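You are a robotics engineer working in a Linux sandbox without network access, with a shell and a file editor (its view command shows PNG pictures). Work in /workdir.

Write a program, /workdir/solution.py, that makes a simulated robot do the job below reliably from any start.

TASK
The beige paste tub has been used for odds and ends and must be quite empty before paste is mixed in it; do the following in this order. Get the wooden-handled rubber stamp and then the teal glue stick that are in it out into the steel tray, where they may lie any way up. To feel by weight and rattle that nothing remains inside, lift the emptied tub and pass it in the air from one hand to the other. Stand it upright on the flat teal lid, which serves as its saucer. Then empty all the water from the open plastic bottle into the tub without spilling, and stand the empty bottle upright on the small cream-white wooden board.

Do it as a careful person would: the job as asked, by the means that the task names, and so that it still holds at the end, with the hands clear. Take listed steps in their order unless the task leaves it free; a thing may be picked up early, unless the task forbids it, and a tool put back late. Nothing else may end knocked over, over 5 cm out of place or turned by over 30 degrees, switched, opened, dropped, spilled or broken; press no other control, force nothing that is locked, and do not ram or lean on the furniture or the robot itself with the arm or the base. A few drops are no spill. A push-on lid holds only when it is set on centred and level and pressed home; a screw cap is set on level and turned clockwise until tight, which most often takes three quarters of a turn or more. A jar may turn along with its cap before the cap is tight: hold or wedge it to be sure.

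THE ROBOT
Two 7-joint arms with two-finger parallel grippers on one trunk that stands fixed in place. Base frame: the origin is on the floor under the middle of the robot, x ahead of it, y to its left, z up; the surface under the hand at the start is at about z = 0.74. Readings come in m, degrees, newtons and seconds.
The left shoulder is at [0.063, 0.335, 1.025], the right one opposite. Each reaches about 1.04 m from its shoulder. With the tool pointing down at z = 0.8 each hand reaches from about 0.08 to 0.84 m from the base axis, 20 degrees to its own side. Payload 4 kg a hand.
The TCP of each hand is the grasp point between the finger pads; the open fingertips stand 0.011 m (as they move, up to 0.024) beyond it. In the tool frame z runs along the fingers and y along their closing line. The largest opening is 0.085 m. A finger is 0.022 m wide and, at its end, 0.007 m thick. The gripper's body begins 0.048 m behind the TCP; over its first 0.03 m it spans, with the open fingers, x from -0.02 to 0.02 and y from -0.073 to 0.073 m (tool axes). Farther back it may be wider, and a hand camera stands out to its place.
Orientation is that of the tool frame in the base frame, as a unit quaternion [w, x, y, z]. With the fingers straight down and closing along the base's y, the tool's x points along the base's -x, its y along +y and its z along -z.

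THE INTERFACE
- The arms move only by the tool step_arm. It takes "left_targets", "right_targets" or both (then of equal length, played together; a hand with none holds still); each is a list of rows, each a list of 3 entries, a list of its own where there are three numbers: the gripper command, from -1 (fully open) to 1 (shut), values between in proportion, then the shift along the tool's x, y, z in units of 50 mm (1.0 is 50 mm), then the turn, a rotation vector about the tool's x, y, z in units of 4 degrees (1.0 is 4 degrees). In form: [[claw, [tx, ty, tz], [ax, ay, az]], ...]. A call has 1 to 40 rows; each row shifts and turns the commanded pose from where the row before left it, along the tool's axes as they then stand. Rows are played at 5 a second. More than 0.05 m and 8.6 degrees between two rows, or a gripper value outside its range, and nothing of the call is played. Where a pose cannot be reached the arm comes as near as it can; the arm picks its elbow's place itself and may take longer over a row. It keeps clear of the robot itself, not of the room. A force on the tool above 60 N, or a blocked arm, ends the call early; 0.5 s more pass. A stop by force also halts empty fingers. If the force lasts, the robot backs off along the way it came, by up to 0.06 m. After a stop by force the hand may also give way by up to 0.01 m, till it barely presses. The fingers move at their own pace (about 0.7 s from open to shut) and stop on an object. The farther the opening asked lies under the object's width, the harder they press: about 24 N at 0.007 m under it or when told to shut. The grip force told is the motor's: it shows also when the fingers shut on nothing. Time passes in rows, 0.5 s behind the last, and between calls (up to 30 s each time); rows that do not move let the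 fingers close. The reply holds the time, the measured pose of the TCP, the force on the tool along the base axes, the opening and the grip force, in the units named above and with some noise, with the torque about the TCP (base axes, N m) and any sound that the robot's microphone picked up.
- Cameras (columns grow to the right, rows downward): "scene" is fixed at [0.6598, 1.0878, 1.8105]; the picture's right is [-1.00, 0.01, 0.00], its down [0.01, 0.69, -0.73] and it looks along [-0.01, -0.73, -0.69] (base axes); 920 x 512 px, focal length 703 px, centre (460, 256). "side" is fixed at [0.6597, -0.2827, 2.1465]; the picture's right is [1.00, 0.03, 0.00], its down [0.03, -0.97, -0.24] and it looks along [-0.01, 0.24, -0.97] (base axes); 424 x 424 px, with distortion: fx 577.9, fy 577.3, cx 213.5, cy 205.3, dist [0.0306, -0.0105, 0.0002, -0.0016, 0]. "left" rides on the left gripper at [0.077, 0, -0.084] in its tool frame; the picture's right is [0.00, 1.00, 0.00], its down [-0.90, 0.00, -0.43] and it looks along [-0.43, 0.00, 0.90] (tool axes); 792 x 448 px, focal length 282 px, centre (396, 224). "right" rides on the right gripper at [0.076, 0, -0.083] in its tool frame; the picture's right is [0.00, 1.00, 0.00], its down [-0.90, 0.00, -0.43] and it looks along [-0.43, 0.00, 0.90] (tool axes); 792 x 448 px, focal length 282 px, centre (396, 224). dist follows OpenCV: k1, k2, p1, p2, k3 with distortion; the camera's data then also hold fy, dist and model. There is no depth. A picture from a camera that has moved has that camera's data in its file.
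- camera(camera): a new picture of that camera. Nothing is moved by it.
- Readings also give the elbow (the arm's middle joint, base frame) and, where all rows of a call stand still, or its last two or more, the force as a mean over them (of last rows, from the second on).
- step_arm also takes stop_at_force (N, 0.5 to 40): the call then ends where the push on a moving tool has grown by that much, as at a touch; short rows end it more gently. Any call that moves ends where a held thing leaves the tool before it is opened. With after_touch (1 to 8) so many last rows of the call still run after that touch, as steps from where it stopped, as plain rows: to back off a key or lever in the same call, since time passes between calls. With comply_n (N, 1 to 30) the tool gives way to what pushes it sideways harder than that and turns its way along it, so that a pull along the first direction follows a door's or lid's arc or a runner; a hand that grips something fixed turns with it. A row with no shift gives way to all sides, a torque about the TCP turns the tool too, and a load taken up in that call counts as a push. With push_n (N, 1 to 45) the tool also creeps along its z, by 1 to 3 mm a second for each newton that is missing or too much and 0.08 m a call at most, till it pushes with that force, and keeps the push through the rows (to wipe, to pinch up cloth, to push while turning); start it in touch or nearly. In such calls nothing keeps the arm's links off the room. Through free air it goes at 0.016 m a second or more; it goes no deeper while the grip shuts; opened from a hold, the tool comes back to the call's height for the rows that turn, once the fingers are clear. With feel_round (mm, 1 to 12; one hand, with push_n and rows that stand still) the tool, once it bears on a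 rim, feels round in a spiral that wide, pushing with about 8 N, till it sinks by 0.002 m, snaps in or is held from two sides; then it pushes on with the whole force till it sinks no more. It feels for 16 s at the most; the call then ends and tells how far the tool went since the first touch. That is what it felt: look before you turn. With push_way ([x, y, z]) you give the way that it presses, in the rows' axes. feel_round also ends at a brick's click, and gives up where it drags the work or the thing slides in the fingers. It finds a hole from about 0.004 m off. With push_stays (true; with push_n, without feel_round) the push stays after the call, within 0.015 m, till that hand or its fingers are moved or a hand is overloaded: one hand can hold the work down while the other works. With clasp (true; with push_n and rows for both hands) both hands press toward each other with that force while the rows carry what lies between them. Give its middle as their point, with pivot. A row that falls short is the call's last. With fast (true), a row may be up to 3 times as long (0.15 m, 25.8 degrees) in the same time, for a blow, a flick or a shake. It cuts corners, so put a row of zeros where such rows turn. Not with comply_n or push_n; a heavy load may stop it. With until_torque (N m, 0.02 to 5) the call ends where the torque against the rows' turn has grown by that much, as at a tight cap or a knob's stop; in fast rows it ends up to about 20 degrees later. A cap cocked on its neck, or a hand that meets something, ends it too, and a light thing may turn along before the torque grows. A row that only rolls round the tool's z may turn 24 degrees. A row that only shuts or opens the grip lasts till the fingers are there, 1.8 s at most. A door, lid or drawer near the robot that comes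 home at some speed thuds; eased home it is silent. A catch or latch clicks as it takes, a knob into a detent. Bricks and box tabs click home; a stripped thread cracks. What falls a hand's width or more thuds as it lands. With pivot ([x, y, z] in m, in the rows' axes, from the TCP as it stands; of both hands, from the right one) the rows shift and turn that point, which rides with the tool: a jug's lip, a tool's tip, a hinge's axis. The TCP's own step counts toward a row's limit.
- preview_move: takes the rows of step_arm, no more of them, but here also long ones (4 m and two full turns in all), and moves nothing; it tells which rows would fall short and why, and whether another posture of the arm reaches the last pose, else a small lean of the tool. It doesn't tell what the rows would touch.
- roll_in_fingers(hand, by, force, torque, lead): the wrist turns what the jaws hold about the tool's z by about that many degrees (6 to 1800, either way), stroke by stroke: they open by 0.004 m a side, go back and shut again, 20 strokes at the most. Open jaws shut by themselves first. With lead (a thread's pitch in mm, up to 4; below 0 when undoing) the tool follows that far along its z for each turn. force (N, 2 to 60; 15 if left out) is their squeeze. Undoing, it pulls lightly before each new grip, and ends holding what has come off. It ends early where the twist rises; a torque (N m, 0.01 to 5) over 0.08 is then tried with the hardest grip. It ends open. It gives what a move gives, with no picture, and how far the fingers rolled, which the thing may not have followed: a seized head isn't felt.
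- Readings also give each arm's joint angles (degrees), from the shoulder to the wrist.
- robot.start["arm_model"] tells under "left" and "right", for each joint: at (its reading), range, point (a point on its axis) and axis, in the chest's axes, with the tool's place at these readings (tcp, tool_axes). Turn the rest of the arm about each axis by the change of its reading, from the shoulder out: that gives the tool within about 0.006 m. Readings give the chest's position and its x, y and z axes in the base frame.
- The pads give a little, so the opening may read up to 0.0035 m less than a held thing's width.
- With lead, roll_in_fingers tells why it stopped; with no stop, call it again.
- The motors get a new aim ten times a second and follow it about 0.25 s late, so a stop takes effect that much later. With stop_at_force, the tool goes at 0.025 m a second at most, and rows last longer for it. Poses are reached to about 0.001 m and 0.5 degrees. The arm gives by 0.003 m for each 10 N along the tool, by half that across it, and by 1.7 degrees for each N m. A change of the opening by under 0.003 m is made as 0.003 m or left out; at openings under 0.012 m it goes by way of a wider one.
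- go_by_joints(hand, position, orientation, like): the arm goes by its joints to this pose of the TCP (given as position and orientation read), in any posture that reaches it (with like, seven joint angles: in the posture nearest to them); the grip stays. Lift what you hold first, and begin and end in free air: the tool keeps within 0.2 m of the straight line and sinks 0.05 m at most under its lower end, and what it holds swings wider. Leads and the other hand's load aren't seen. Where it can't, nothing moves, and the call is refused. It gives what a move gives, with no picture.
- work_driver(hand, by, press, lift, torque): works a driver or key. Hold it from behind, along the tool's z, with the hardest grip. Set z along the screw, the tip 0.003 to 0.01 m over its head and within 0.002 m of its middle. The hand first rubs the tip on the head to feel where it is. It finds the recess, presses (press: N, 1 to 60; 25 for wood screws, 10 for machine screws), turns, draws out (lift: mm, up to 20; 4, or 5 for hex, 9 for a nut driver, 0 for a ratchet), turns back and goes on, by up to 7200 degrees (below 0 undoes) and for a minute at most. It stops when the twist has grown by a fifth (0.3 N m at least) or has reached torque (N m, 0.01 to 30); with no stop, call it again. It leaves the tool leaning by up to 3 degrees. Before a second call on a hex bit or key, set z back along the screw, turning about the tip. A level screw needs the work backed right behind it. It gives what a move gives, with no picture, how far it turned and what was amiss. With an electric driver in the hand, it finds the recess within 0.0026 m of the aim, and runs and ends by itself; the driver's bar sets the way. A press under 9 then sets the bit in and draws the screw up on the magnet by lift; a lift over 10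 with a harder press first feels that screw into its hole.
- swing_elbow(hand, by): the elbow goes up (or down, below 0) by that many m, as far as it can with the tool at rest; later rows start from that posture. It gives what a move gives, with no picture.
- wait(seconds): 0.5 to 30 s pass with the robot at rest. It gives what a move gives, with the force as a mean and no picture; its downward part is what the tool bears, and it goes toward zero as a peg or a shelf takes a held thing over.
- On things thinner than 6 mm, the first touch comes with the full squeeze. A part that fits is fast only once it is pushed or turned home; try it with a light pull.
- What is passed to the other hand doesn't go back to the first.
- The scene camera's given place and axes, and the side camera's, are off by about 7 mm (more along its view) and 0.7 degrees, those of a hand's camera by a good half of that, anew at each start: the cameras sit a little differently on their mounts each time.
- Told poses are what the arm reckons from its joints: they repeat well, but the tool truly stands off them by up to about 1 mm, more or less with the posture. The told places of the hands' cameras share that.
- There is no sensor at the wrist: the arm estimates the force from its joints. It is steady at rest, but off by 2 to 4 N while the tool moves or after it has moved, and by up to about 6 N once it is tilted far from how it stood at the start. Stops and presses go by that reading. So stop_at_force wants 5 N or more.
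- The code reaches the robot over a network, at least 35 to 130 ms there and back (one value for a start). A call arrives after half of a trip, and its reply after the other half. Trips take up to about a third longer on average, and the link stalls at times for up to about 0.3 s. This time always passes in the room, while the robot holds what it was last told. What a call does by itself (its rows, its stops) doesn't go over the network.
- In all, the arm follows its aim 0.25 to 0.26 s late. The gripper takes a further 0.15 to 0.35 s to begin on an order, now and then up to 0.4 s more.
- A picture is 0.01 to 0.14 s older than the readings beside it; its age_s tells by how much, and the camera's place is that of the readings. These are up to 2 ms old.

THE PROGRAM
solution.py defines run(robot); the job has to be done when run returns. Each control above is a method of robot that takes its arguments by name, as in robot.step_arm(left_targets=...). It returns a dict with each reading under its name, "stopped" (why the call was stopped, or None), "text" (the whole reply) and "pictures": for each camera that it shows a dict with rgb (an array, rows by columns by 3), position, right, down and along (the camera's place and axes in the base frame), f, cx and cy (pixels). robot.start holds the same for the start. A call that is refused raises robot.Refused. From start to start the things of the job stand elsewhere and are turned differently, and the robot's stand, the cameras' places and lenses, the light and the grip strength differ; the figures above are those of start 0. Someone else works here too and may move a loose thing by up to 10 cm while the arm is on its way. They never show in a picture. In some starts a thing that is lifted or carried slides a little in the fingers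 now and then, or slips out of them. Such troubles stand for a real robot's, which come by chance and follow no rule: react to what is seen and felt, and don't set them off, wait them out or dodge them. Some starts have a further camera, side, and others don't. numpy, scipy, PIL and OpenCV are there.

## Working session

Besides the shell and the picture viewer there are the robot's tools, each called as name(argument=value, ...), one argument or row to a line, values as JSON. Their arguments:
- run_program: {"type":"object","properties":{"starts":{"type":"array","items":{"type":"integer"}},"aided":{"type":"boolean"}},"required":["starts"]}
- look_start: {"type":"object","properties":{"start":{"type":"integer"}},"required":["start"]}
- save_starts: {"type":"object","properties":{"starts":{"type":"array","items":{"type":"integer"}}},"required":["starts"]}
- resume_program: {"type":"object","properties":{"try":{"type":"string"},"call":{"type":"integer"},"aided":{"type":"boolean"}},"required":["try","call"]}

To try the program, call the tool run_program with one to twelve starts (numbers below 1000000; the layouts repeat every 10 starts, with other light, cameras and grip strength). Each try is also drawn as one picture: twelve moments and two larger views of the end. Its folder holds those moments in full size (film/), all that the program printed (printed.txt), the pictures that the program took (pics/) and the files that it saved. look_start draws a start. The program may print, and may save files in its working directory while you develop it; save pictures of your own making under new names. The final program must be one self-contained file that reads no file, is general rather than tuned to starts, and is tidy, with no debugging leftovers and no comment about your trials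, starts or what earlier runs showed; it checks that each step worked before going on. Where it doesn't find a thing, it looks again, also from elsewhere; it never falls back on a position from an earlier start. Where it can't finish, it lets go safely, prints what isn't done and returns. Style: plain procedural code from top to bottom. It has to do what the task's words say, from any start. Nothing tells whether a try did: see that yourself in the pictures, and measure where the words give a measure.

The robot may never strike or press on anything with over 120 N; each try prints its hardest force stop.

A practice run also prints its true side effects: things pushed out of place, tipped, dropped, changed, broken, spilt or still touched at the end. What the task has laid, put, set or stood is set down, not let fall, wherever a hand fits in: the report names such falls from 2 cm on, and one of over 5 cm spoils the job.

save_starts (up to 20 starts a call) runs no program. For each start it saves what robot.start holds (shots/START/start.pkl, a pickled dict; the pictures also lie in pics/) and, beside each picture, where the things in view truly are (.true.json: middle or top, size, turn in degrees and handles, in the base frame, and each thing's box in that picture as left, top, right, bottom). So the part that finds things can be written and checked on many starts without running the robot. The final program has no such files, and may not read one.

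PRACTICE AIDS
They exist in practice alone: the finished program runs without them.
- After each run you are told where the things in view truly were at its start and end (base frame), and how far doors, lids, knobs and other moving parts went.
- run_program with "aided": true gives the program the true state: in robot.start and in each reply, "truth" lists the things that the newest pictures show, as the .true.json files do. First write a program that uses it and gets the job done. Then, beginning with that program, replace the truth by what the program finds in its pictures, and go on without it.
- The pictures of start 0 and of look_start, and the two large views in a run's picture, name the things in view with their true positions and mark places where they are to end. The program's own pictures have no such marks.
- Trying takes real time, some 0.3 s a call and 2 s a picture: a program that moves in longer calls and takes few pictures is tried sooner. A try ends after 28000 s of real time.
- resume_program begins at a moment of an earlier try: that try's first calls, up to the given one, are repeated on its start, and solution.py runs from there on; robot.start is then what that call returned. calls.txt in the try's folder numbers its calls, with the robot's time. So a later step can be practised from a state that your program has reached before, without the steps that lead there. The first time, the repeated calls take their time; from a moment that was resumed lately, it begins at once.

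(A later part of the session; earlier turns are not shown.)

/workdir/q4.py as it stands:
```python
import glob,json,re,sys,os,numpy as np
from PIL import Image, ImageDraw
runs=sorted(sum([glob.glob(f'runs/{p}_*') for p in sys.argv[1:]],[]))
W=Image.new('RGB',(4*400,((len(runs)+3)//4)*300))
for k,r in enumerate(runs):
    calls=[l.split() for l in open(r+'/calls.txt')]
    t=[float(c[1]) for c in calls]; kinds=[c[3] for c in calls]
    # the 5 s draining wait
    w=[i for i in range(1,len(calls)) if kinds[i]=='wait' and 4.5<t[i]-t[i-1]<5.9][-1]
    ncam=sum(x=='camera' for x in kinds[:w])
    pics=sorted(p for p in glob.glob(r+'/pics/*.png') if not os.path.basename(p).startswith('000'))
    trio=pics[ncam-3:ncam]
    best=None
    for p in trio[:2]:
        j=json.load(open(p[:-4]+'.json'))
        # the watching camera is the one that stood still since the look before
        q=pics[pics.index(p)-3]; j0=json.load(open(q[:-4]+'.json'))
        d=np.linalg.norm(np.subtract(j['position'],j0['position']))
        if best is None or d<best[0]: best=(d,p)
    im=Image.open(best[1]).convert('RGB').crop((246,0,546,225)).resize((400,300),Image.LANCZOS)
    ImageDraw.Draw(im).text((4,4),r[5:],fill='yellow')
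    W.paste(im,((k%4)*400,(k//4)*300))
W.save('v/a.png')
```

run_program(
  starts=[84157,95268,106379,217480,328593,439604],
)

```text
start 84157: the program ran to its end; ended at 375 s after 207 calls; force stops 0; side effects: none; picture: runs/046_start84157/film.png
truly, at the start (base frame, m): rubber stamp middle [0.694, -0.063, 0.791], turned -142.0 degrees; steel tray top [0.536, 0.218, 0.744], turned -166.0 degrees; glue stick middle [0.654, -0.095, 0.808], turned -139.0 degrees; paste tub middle [0.682, -0.071, 0.778], turned -140.0 degrees; tub lid middle [0.402, -0.011, 0.746], turned 27.0 degrees; water bottle middle [0.769, -0.273, 0.846], turned 76.0 degrees; primed board middle [0.962, 0.236, 0.744], turned -152.0 degrees; steel tray middle [0.536, 0.218, 0.753], turned -166.0 degrees; pot sharpener middle [0.603, 0.232, 0.76], turned -135.0 degrees
truly, at the end (base frame, m): rubber stamp middle [0.466, 0.197, 0.783], turned -99.0 degrees; steel tray top [0.536, 0.218, 0.744], turned -166.0 degrees; glue stick middle [0.536, 0.219, 0.792], turned -109.0 degrees; paste tub middle [0.401, -0.011, 0.791], turned -72.0 degrees; tub lid middle [0.402, -0.011, 0.746], turned 27.0 degrees; water bottle middle [0.96, 0.237, 0.854], turned 93.0 degrees; primed board middle [0.962, 0.236, 0.744], turned -152.0 degrees; sponge middle [0.481, -0.452, 0.756]; paper ball middle [0.453, -0.551, 0.755]; paper ball middle [0.579, -0.367, 0.757]; practice sheet middle [0.664, -0.494, 0.74], its own corners [[0.686, -0.368, 0.74], [0.538, -0.516, 0.74], [0.642, -0.621, 0.74], [0.791, -0.472, 0.74]], 100% lying open; sharpener crank middle [0.514, -0.759, 0.801], turned to 0.0 degrees (shut 0.0, open 360.0); shavings drawer middle [0.556, -0.71, 0.763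], slid to 0.0 (shut 0.0, open 0.046); ruler middle [0.681, 0.28, 0.764], turned -112.0 degrees; pot sharpener middle [0.603, 0.232, 0.76], turned -135.0 degrees; steel tray middle [0.536, 0.218, 0.753], turned -166.0 degrees
truly, parts that move: sharpener crank turns from 0 (shut) to 360 (open) degrees: 0 at the start, 0 to 0 on the way, 0 at the end; shavings drawer slides from 0 (shut) to 46 (open) mm: 0 at the start, 0 to 0 on the way, 0 at the end
Done: find the things
Done: get the stamp into the tray
Done: get the glue stick into the tray
Done: pass the tub from hand to hand
Done: stand the tub on its lid
Done: pour the water into the tub
Done: stand the bottle on the board

start 95268: the program ran to its end; ended at 372 s after 215 calls; force stops 0; side effects: none; picture: runs/046_start95268/film.png
truly, at the start (base frame, m): rubber stamp middle [0.659, -0.098, 0.791], turned -142.0 degrees; steel tray top [0.501, 0.183, 0.744], turned -166.0 degrees; glue stick middle [0.619, -0.13, 0.808], turned -139.0 degrees; paste tub middle [0.647, -0.106, 0.778], turned -140.0 degrees; tub lid middle [0.491, -0.171, 0.746], turned 80.0 degrees; water bottle middle [0.722, -0.306, 0.846], turned -38.0 degrees; primed board middle [0.808, 0.098, 0.744], turned 54.0 degrees; steel tray middle [0.501, 0.183, 0.753], turned -166.0 degrees; pot sharpener middle [0.568, 0.196, 0.76], turned -135.0 degrees; paper ball middle [0.544, -0.402, 0.757]; ruler middle [0.646, 0.244, 0.764], turned -112.0 degrees
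truly, at the end (base frame, m): rubber stamp middle [0.465, 0.168, 0.783], turned -98.0 degrees; steel tray top [0.501, 0.183, 0.744], turned -166.0 degrees; glue stick middle [0.517, 0.208, 0.792], turned -94.0 degrees; paste tub middle [0.489, -0.168, 0.791], turned -117.0 degrees; tub lid middle [0.491, -0.171, 0.746], turned 80.0 degrees; water bottle middle [0.811, 0.093, 0.855], turned -28.0 degrees; primed board middle [0.808, 0.098, 0.744], turned 54.0 degrees; sponge middle [0.446, -0.488, 0.756]; paper ball middle [0.544, -0.402, 0.757]; paper ball middle [0.418, -0.587, 0.755]; practice sheet middle [0.629, -0.53, 0.74], its own corners [[0.651, -0.403, 0.74], [0.502, -0.551, 0.74], [0.607, -0.656, 0.74], [0.755, -0.508, 0.74]], 100% lying open; ruler middle [0.646, 0.244, 0.764], turned -111.0 degrees; shavings drawer middle [0.521, -0.745, 0.763], slid to 0.0 (shut 0.0, open 0.046); pot sharpener middle [0.568, 0.196, 0.76], turned -135.0 degrees
truly, parts that move: shavings drawer slides from 0 (shut) to 46 (open) mm: 0 at the start, 0 to 0 on the way, 0 at the end; sharpener crank turns from 0 (shut) to 360 (open) degrees: 0 at the start, 0 to 0 on the way, 0 at the end
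Done: find the things
Done: get the stamp into the tray
Done: get the glue stick into the tray
Done: pass the tub from hand to hand
Done: stand the tub on its lid
Done: pour the water into the tub
Done: stand the bottle on the board

start 106379: the program ran to its end; ended at 385 s after 207 calls; force stops 0; side effects: none; picture: runs/046_start106379/film.png
truly, at the start (base frame, m): rubber stamp middle [0.694, -0.063, 0.791], turned -142.0 degrees; steel tray top [0.536, 0.218, 0.744], turned -166.0 degrees; glue stick middle [0.654, -0.095, 0.808], turned -139.0 degrees; paste tub middle [0.682, -0.071, 0.778], turned -140.0 degrees; tub lid middle [0.379, 0.007, 0.746], turned -20.0 degrees; water bottle middle [0.709, -0.26, 0.846], turned 22.0 degrees; primed board middle [0.989, 0.265, 0.744], turned -130.0 degrees; steel tray middle [0.536, 0.218, 0.753], turned -166.0 degrees; pot sharpener middle [0.603, 0.232, 0.76], turned -135.0 degrees; paper ball middle [0.579, -0.367, 0.757]
truly, at the end (base frame, m): rubber stamp middle [0.478, 0.196, 0.783], turned -99.0 degrees; steel tray top [0.536, 0.218, 0.744], turned -166.0 degrees; glue stick middle [0.533, 0.227, 0.792], turned -109.0 degrees; paste tub middle [0.378, 0.004, 0.791], turned -104.0 degrees; tub lid middle [0.379, 0.007, 0.746], turned -20.0 degrees; water bottle middle [0.987, 0.264, 0.854], turned 32.0 degrees; primed board middle [0.989, 0.265, 0.744], turned -130.0 degrees; sponge middle [0.481, -0.452, 0.756]; paper ball middle [0.453, -0.551, 0.755]; paper ball middle [0.579, -0.367, 0.757]; practice sheet middle [0.664, -0.494, 0.74], its own corners [[0.686, -0.368, 0.74], [0.538, -0.516, 0.74], [0.642, -0.621, 0.74], [0.791, -0.472, 0.74]], 100% lying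 open; shavings drawer middle [0.556, -0.71, 0.763], slid to 0.0 (shut 0.0, open 0.046); ruler middle [0.681, 0.28, 0.764], turned -112.0 degrees; pot sharpener middle [0.603, 0.232, 0.76], turned -135.0 degrees; steel tray middle [0.536, 0.218, 0.753], turned -166.0 degrees
truly, parts that move: sharpener crank turns from 0 (shut) to 360 (open) degrees: 0 at the start, 0 to 0 on the way, 0 at the end; shavings drawer slides from 0 (shut) to 46 (open) mm: 0 at the start, 0 to 0 on the way, 0 at the end
Done: find the things
Done: get the stamp into the tray
Done: get the glue stick into the tray
Done: pass the tub from hand to hand
Done: stand the tub on its lid
Done: pour the water into the tub
Done: stand the bottle on the board

start 217480: the program ran to its end; ended at 369 s after 207 calls; force stops 0; side effects: none; picture: runs/046_start217480/film.png
truly, at the start (base frame, m): rubber stamp middle [0.623, -0.063, 0.791], turned -142.0 degrees; steel tray top [0.466, 0.218, 0.744], turned -166.0 degrees; glue stick middle [0.583, -0.095, 0.808], turned -139.0 degrees; paste tub middle [0.611, -0.071, 0.778], turned -140.0 degrees; tub lid middle [0.424, -0.108, 0.746], turned -142.0 degrees; water bottle middle [0.66, -0.219, 0.846], turned -131.0 degrees; primed board middle [0.958, 0.234, 0.744], turned -169.0 degrees; steel tray middle [0.466, 0.218, 0.753], turned -166.0 degrees; pot sharpener middle [0.532, 0.232, 0.76], turned -135.0 degrees; ruler middle [0.611, 0.28, 0.764], turned -112.0 degrees; paper ball middle [0.509, -0.367, 0.757]
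truly, at the end (base frame, m): rubber stamp middle [0.416, 0.203, 0.783], turned -86.0 degrees; steel tray top [0.466, 0.218, 0.744], turned -166.0 degrees; glue stick middle [0.471, 0.24, 0.792], turned -95.0 degrees; paste tub middle [0.424, -0.109, 0.791], turned -98.0 degrees; tub lid middle [0.424, -0.108, 0.746], turned -142.0 degrees; water bottle middle [0.956, 0.235, 0.854], turned -106.0 degrees; primed board middle [0.958, 0.234, 0.744], turned -169.0 degrees; sponge middle [0.41, -0.452, 0.756]; paper ball middle [0.509, -0.367, 0.757]; paper ball middle [0.383, -0.551, 0.755]; practice sheet middle [0.593, -0.494, 0.74], its own corners [[0.615, -0.368, 0.74], [0.467, -0.516, 0.74], [0.571, -0.621, 0.74], [0.72, -0.472, 0.74]], 100% lying open; ruler middle [0.611, 0.28, 0.764], turned -112.0 degrees; shavings drawer middle [0.485, -0.71, 0.763], slid to 0.0 (shut 0.0, open 0.046); pot sharpener middle [0.532, 0.232, 0.76], turned -135.0 degrees; sharpener crank middle [0.443, -0.759, 0.801], turned to 0.0 degrees (shut 0.0, open 360.0); 2B pencil middle [0.728, -0.544, 0.744], turned -131.0 degrees
truly, parts that move: shavings drawer slides from 0 (shut) to 46 (open) mm: 0 at the start, 0 to 0 on the way, 0 at the end; sharpener crank turns from 0 (shut) to 360 (open) degrees: 0 at the start, 0 to 0 on the way, 0 at the end
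Done: find the things
Done: get the stamp into the tray
Done: get the glue stick into the tray
Done: pass the tub from hand to hand
Done: stand the tub on its lid
Done: pour the water into the tub
Done: stand the bottle on the board

start 328593: the program ran to its end; ended at 359 s after 211 calls; force stops 0; side effects: none; picture: runs/046_start328593/film.png
truly, at the start (base frame, m): rubber stamp middle [0.623, -0.063, 0.791], turned -142.0 degrees; steel tray top [0.466, 0.218, 0.744], turned -166.0 degrees; glue stick middle [0.583, -0.095, 0.808], turned -139.0 degrees; paste tub middle [0.611, -0.071, 0.778], turned -140.0 degrees; tub lid middle [0.475, -0.147, 0.746], turned 146.0 degrees; water bottle middle [0.619, -0.253, 0.846], turned -138.0 degrees; primed board middle [0.873, 0.148, 0.744], turned -50.0 degrees; steel tray middle [0.466, 0.218, 0.753], turned -166.0 degrees; pot sharpener middle [0.532, 0.231, 0.76], turned -135.0 degrees; ruler middle [0.611, 0.28, 0.764], turned -112.0 degrees
truly, at the end (base frame, m): rubber stamp middle [0.427, 0.204, 0.783], turned -98.0 degrees; steel tray top [0.466, 0.218, 0.744], turned -166.0 degrees; glue stick middle [0.48, 0.244, 0.792], turned -94.0 degrees; paste tub middle [0.476, -0.147, 0.791], turned -117.0 degrees; tub lid middle [0.475, -0.147, 0.746], turned 146.0 degrees; water bottle middle [0.874, 0.147, 0.855], turned -159.0 degrees; primed board middle [0.873, 0.148, 0.744], turned -50.0 degrees; sponge middle [0.41, -0.453, 0.756]; paper ball middle [0.509, -0.367, 0.757]; practice sheet middle [0.593, -0.494, 0.74], its own corners [[0.615, -0.368, 0.74], [0.467, -0.516, 0.74], [0.571, -0.621, 0.74], [0.72, -0.472, 0.74]], 100% lying open; paper ball middle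 [0.383, -0.551, 0.755]; ruler middle [0.611, 0.28, 0.764], turned -112.0 degrees; shavings drawer middle [0.485, -0.71, 0.763], slid to 0.0 (shut 0.0, open 0.046); pot sharpener middle [0.532, 0.231, 0.76], turned -135.0 degrees; sharpener crank middle [0.443, -0.759, 0.801], turned to 0.0 degrees (shut 0.0, open 360.0); 2B pencil middle [0.728, -0.545, 0.744], turned -131.0 degrees
truly, parts that move: shavings drawer slides from 0 (shut) to 46 (open) mm: 0 at the start, 0 to 0 on the way, 0 at the end; sharpener crank turns from 0 (shut) to 360 (open) degrees: 0 at the start, 0 to 0 on the way, 0 at the end
Done: find the things
Done: get the stamp into the tray
Done: get the glue stick into the tray
Done: pass the tub from hand to hand
Done: stand the tub on its lid
Done: pour the water into the tub
Done: stand the bottle on the board

start 439604: the program ran to its end; ended at 397 s after 218 calls; force stops 0; side effects: none; picture: runs/046_start439604/film.png
truly, at the start (base frame, m): rubber stamp middle [0.659, -0.098, 0.791], turned -142.0 degrees; steel tray top [0.501, 0.183, 0.744], turned -166.0 degrees; glue stick middle [0.619, -0.13, 0.808], turned -139.0 degrees; paste tub middle [0.647, -0.106, 0.778], turned -140.0 degrees; tub lid middle [0.523, -0.201, 0.746], turned 93.0 degrees; water bottle middle [0.874, -0.365, 0.846], turned 101.0 degrees; primed board middle [0.919, 0.12, 0.744], turned 92.0 degrees; paper ball middle [0.544, -0.402, 0.757]; sponge middle [0.446, -0.488, 0.756]
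truly, at the end (base frame, m): rubber stamp middle [0.434, 0.163, 0.783], turned -84.0 degrees; steel tray top [0.501, 0.183, 0.744], turned -166.0 degrees; glue stick middle [0.501, 0.182, 0.792], turned -95.0 degrees; paste tub middle [0.523, -0.202, 0.791], turned -120.0 degrees; tub lid middle [0.523, -0.202, 0.746], turned 93.0 degrees; water bottle middle [0.913, 0.121, 0.855], turned 155.0 degrees; primed board middle [0.919, 0.12, 0.744], turned 92.0 degrees; sponge middle [0.446, -0.488, 0.756]; paper ball middle [0.544, -0.402, 0.757]; paper ball middle [0.418, -0.587, 0.755]; practice sheet middle [0.629, -0.53, 0.74], its own corners [[0.651, -0.403, 0.74], [0.502, -0.551, 0.74], [0.607, -0.656, 0.74], [0.755, -0.508, 0.74]], 100% lying open; ruler middle [0.646, 0.244, 0.764], turned -111.0 degrees; shavings drawer middle [0.521, -0.745, 0.763], slid to 0.0 (shut 0.0, open 0.046); pot sharpener middle [0.568, 0.196, 0.76], turned -135.0 degrees; sharpener crank middle [0.479, -0.794, 0.801], turned to 0.0 degrees (shut 0.0, open 360.0)
truly, parts that move: shavings drawer slides from 0 (shut) to 46 (open) mm: 0 at the start, 0 to 0 on the way, 0 at the end; sharpener crank turns from 0 (shut) to 360 (open) degrees: 0 at the start, 0 to 0 on the way, 0 at the end
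Done: find the things
Done: get the stamp into the tray
Done: get the glue stick into the tray
Done: pass the tub from hand to hand
Done: stand the tub on its lid
Done: pour the water into the tub
Done: stand the bottle on the board
```

```bash
cd /workdir && python3 q4.py 045 046 && md5sum solution.py final_v2.py && grep -L "Done: stand the bottle" runs/04[3-6]_*/printed.txt; grep -l -i "trying again\|not done" runs/04[3-6]_*/printed.txt; ls -d runs/04[3-6]_* | wc -l
```

```text
6867ed849a00d90b502fd3f5814c588b  solution.py
6867ed849a00d90b502fd3f5814c588b  final_v2.py
24
```

View /workdir/v/a.png

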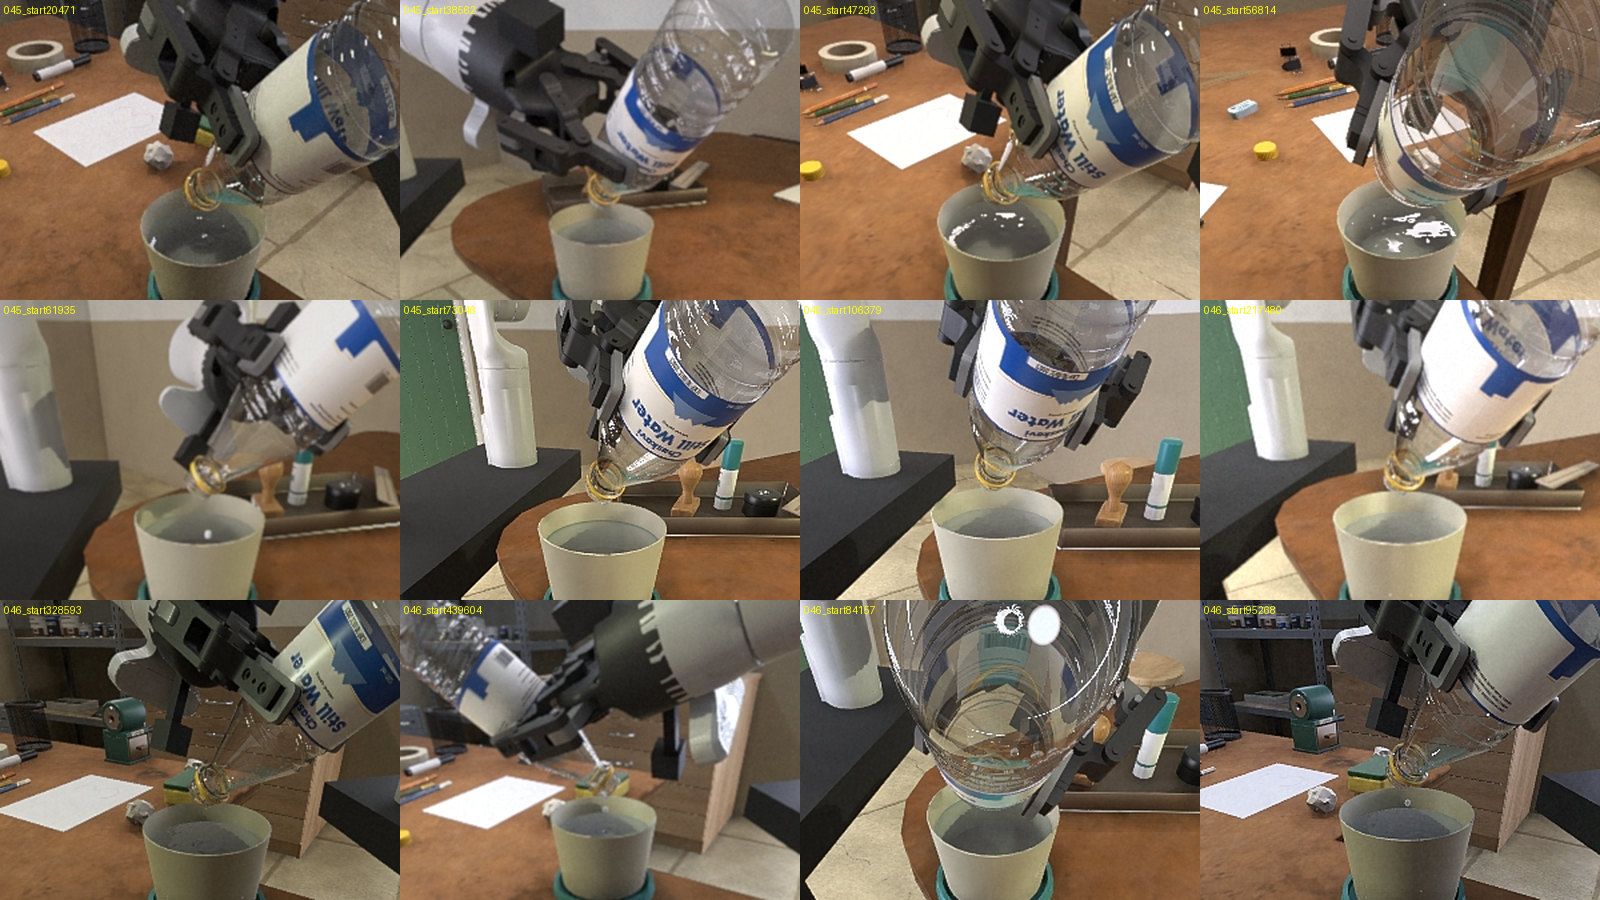

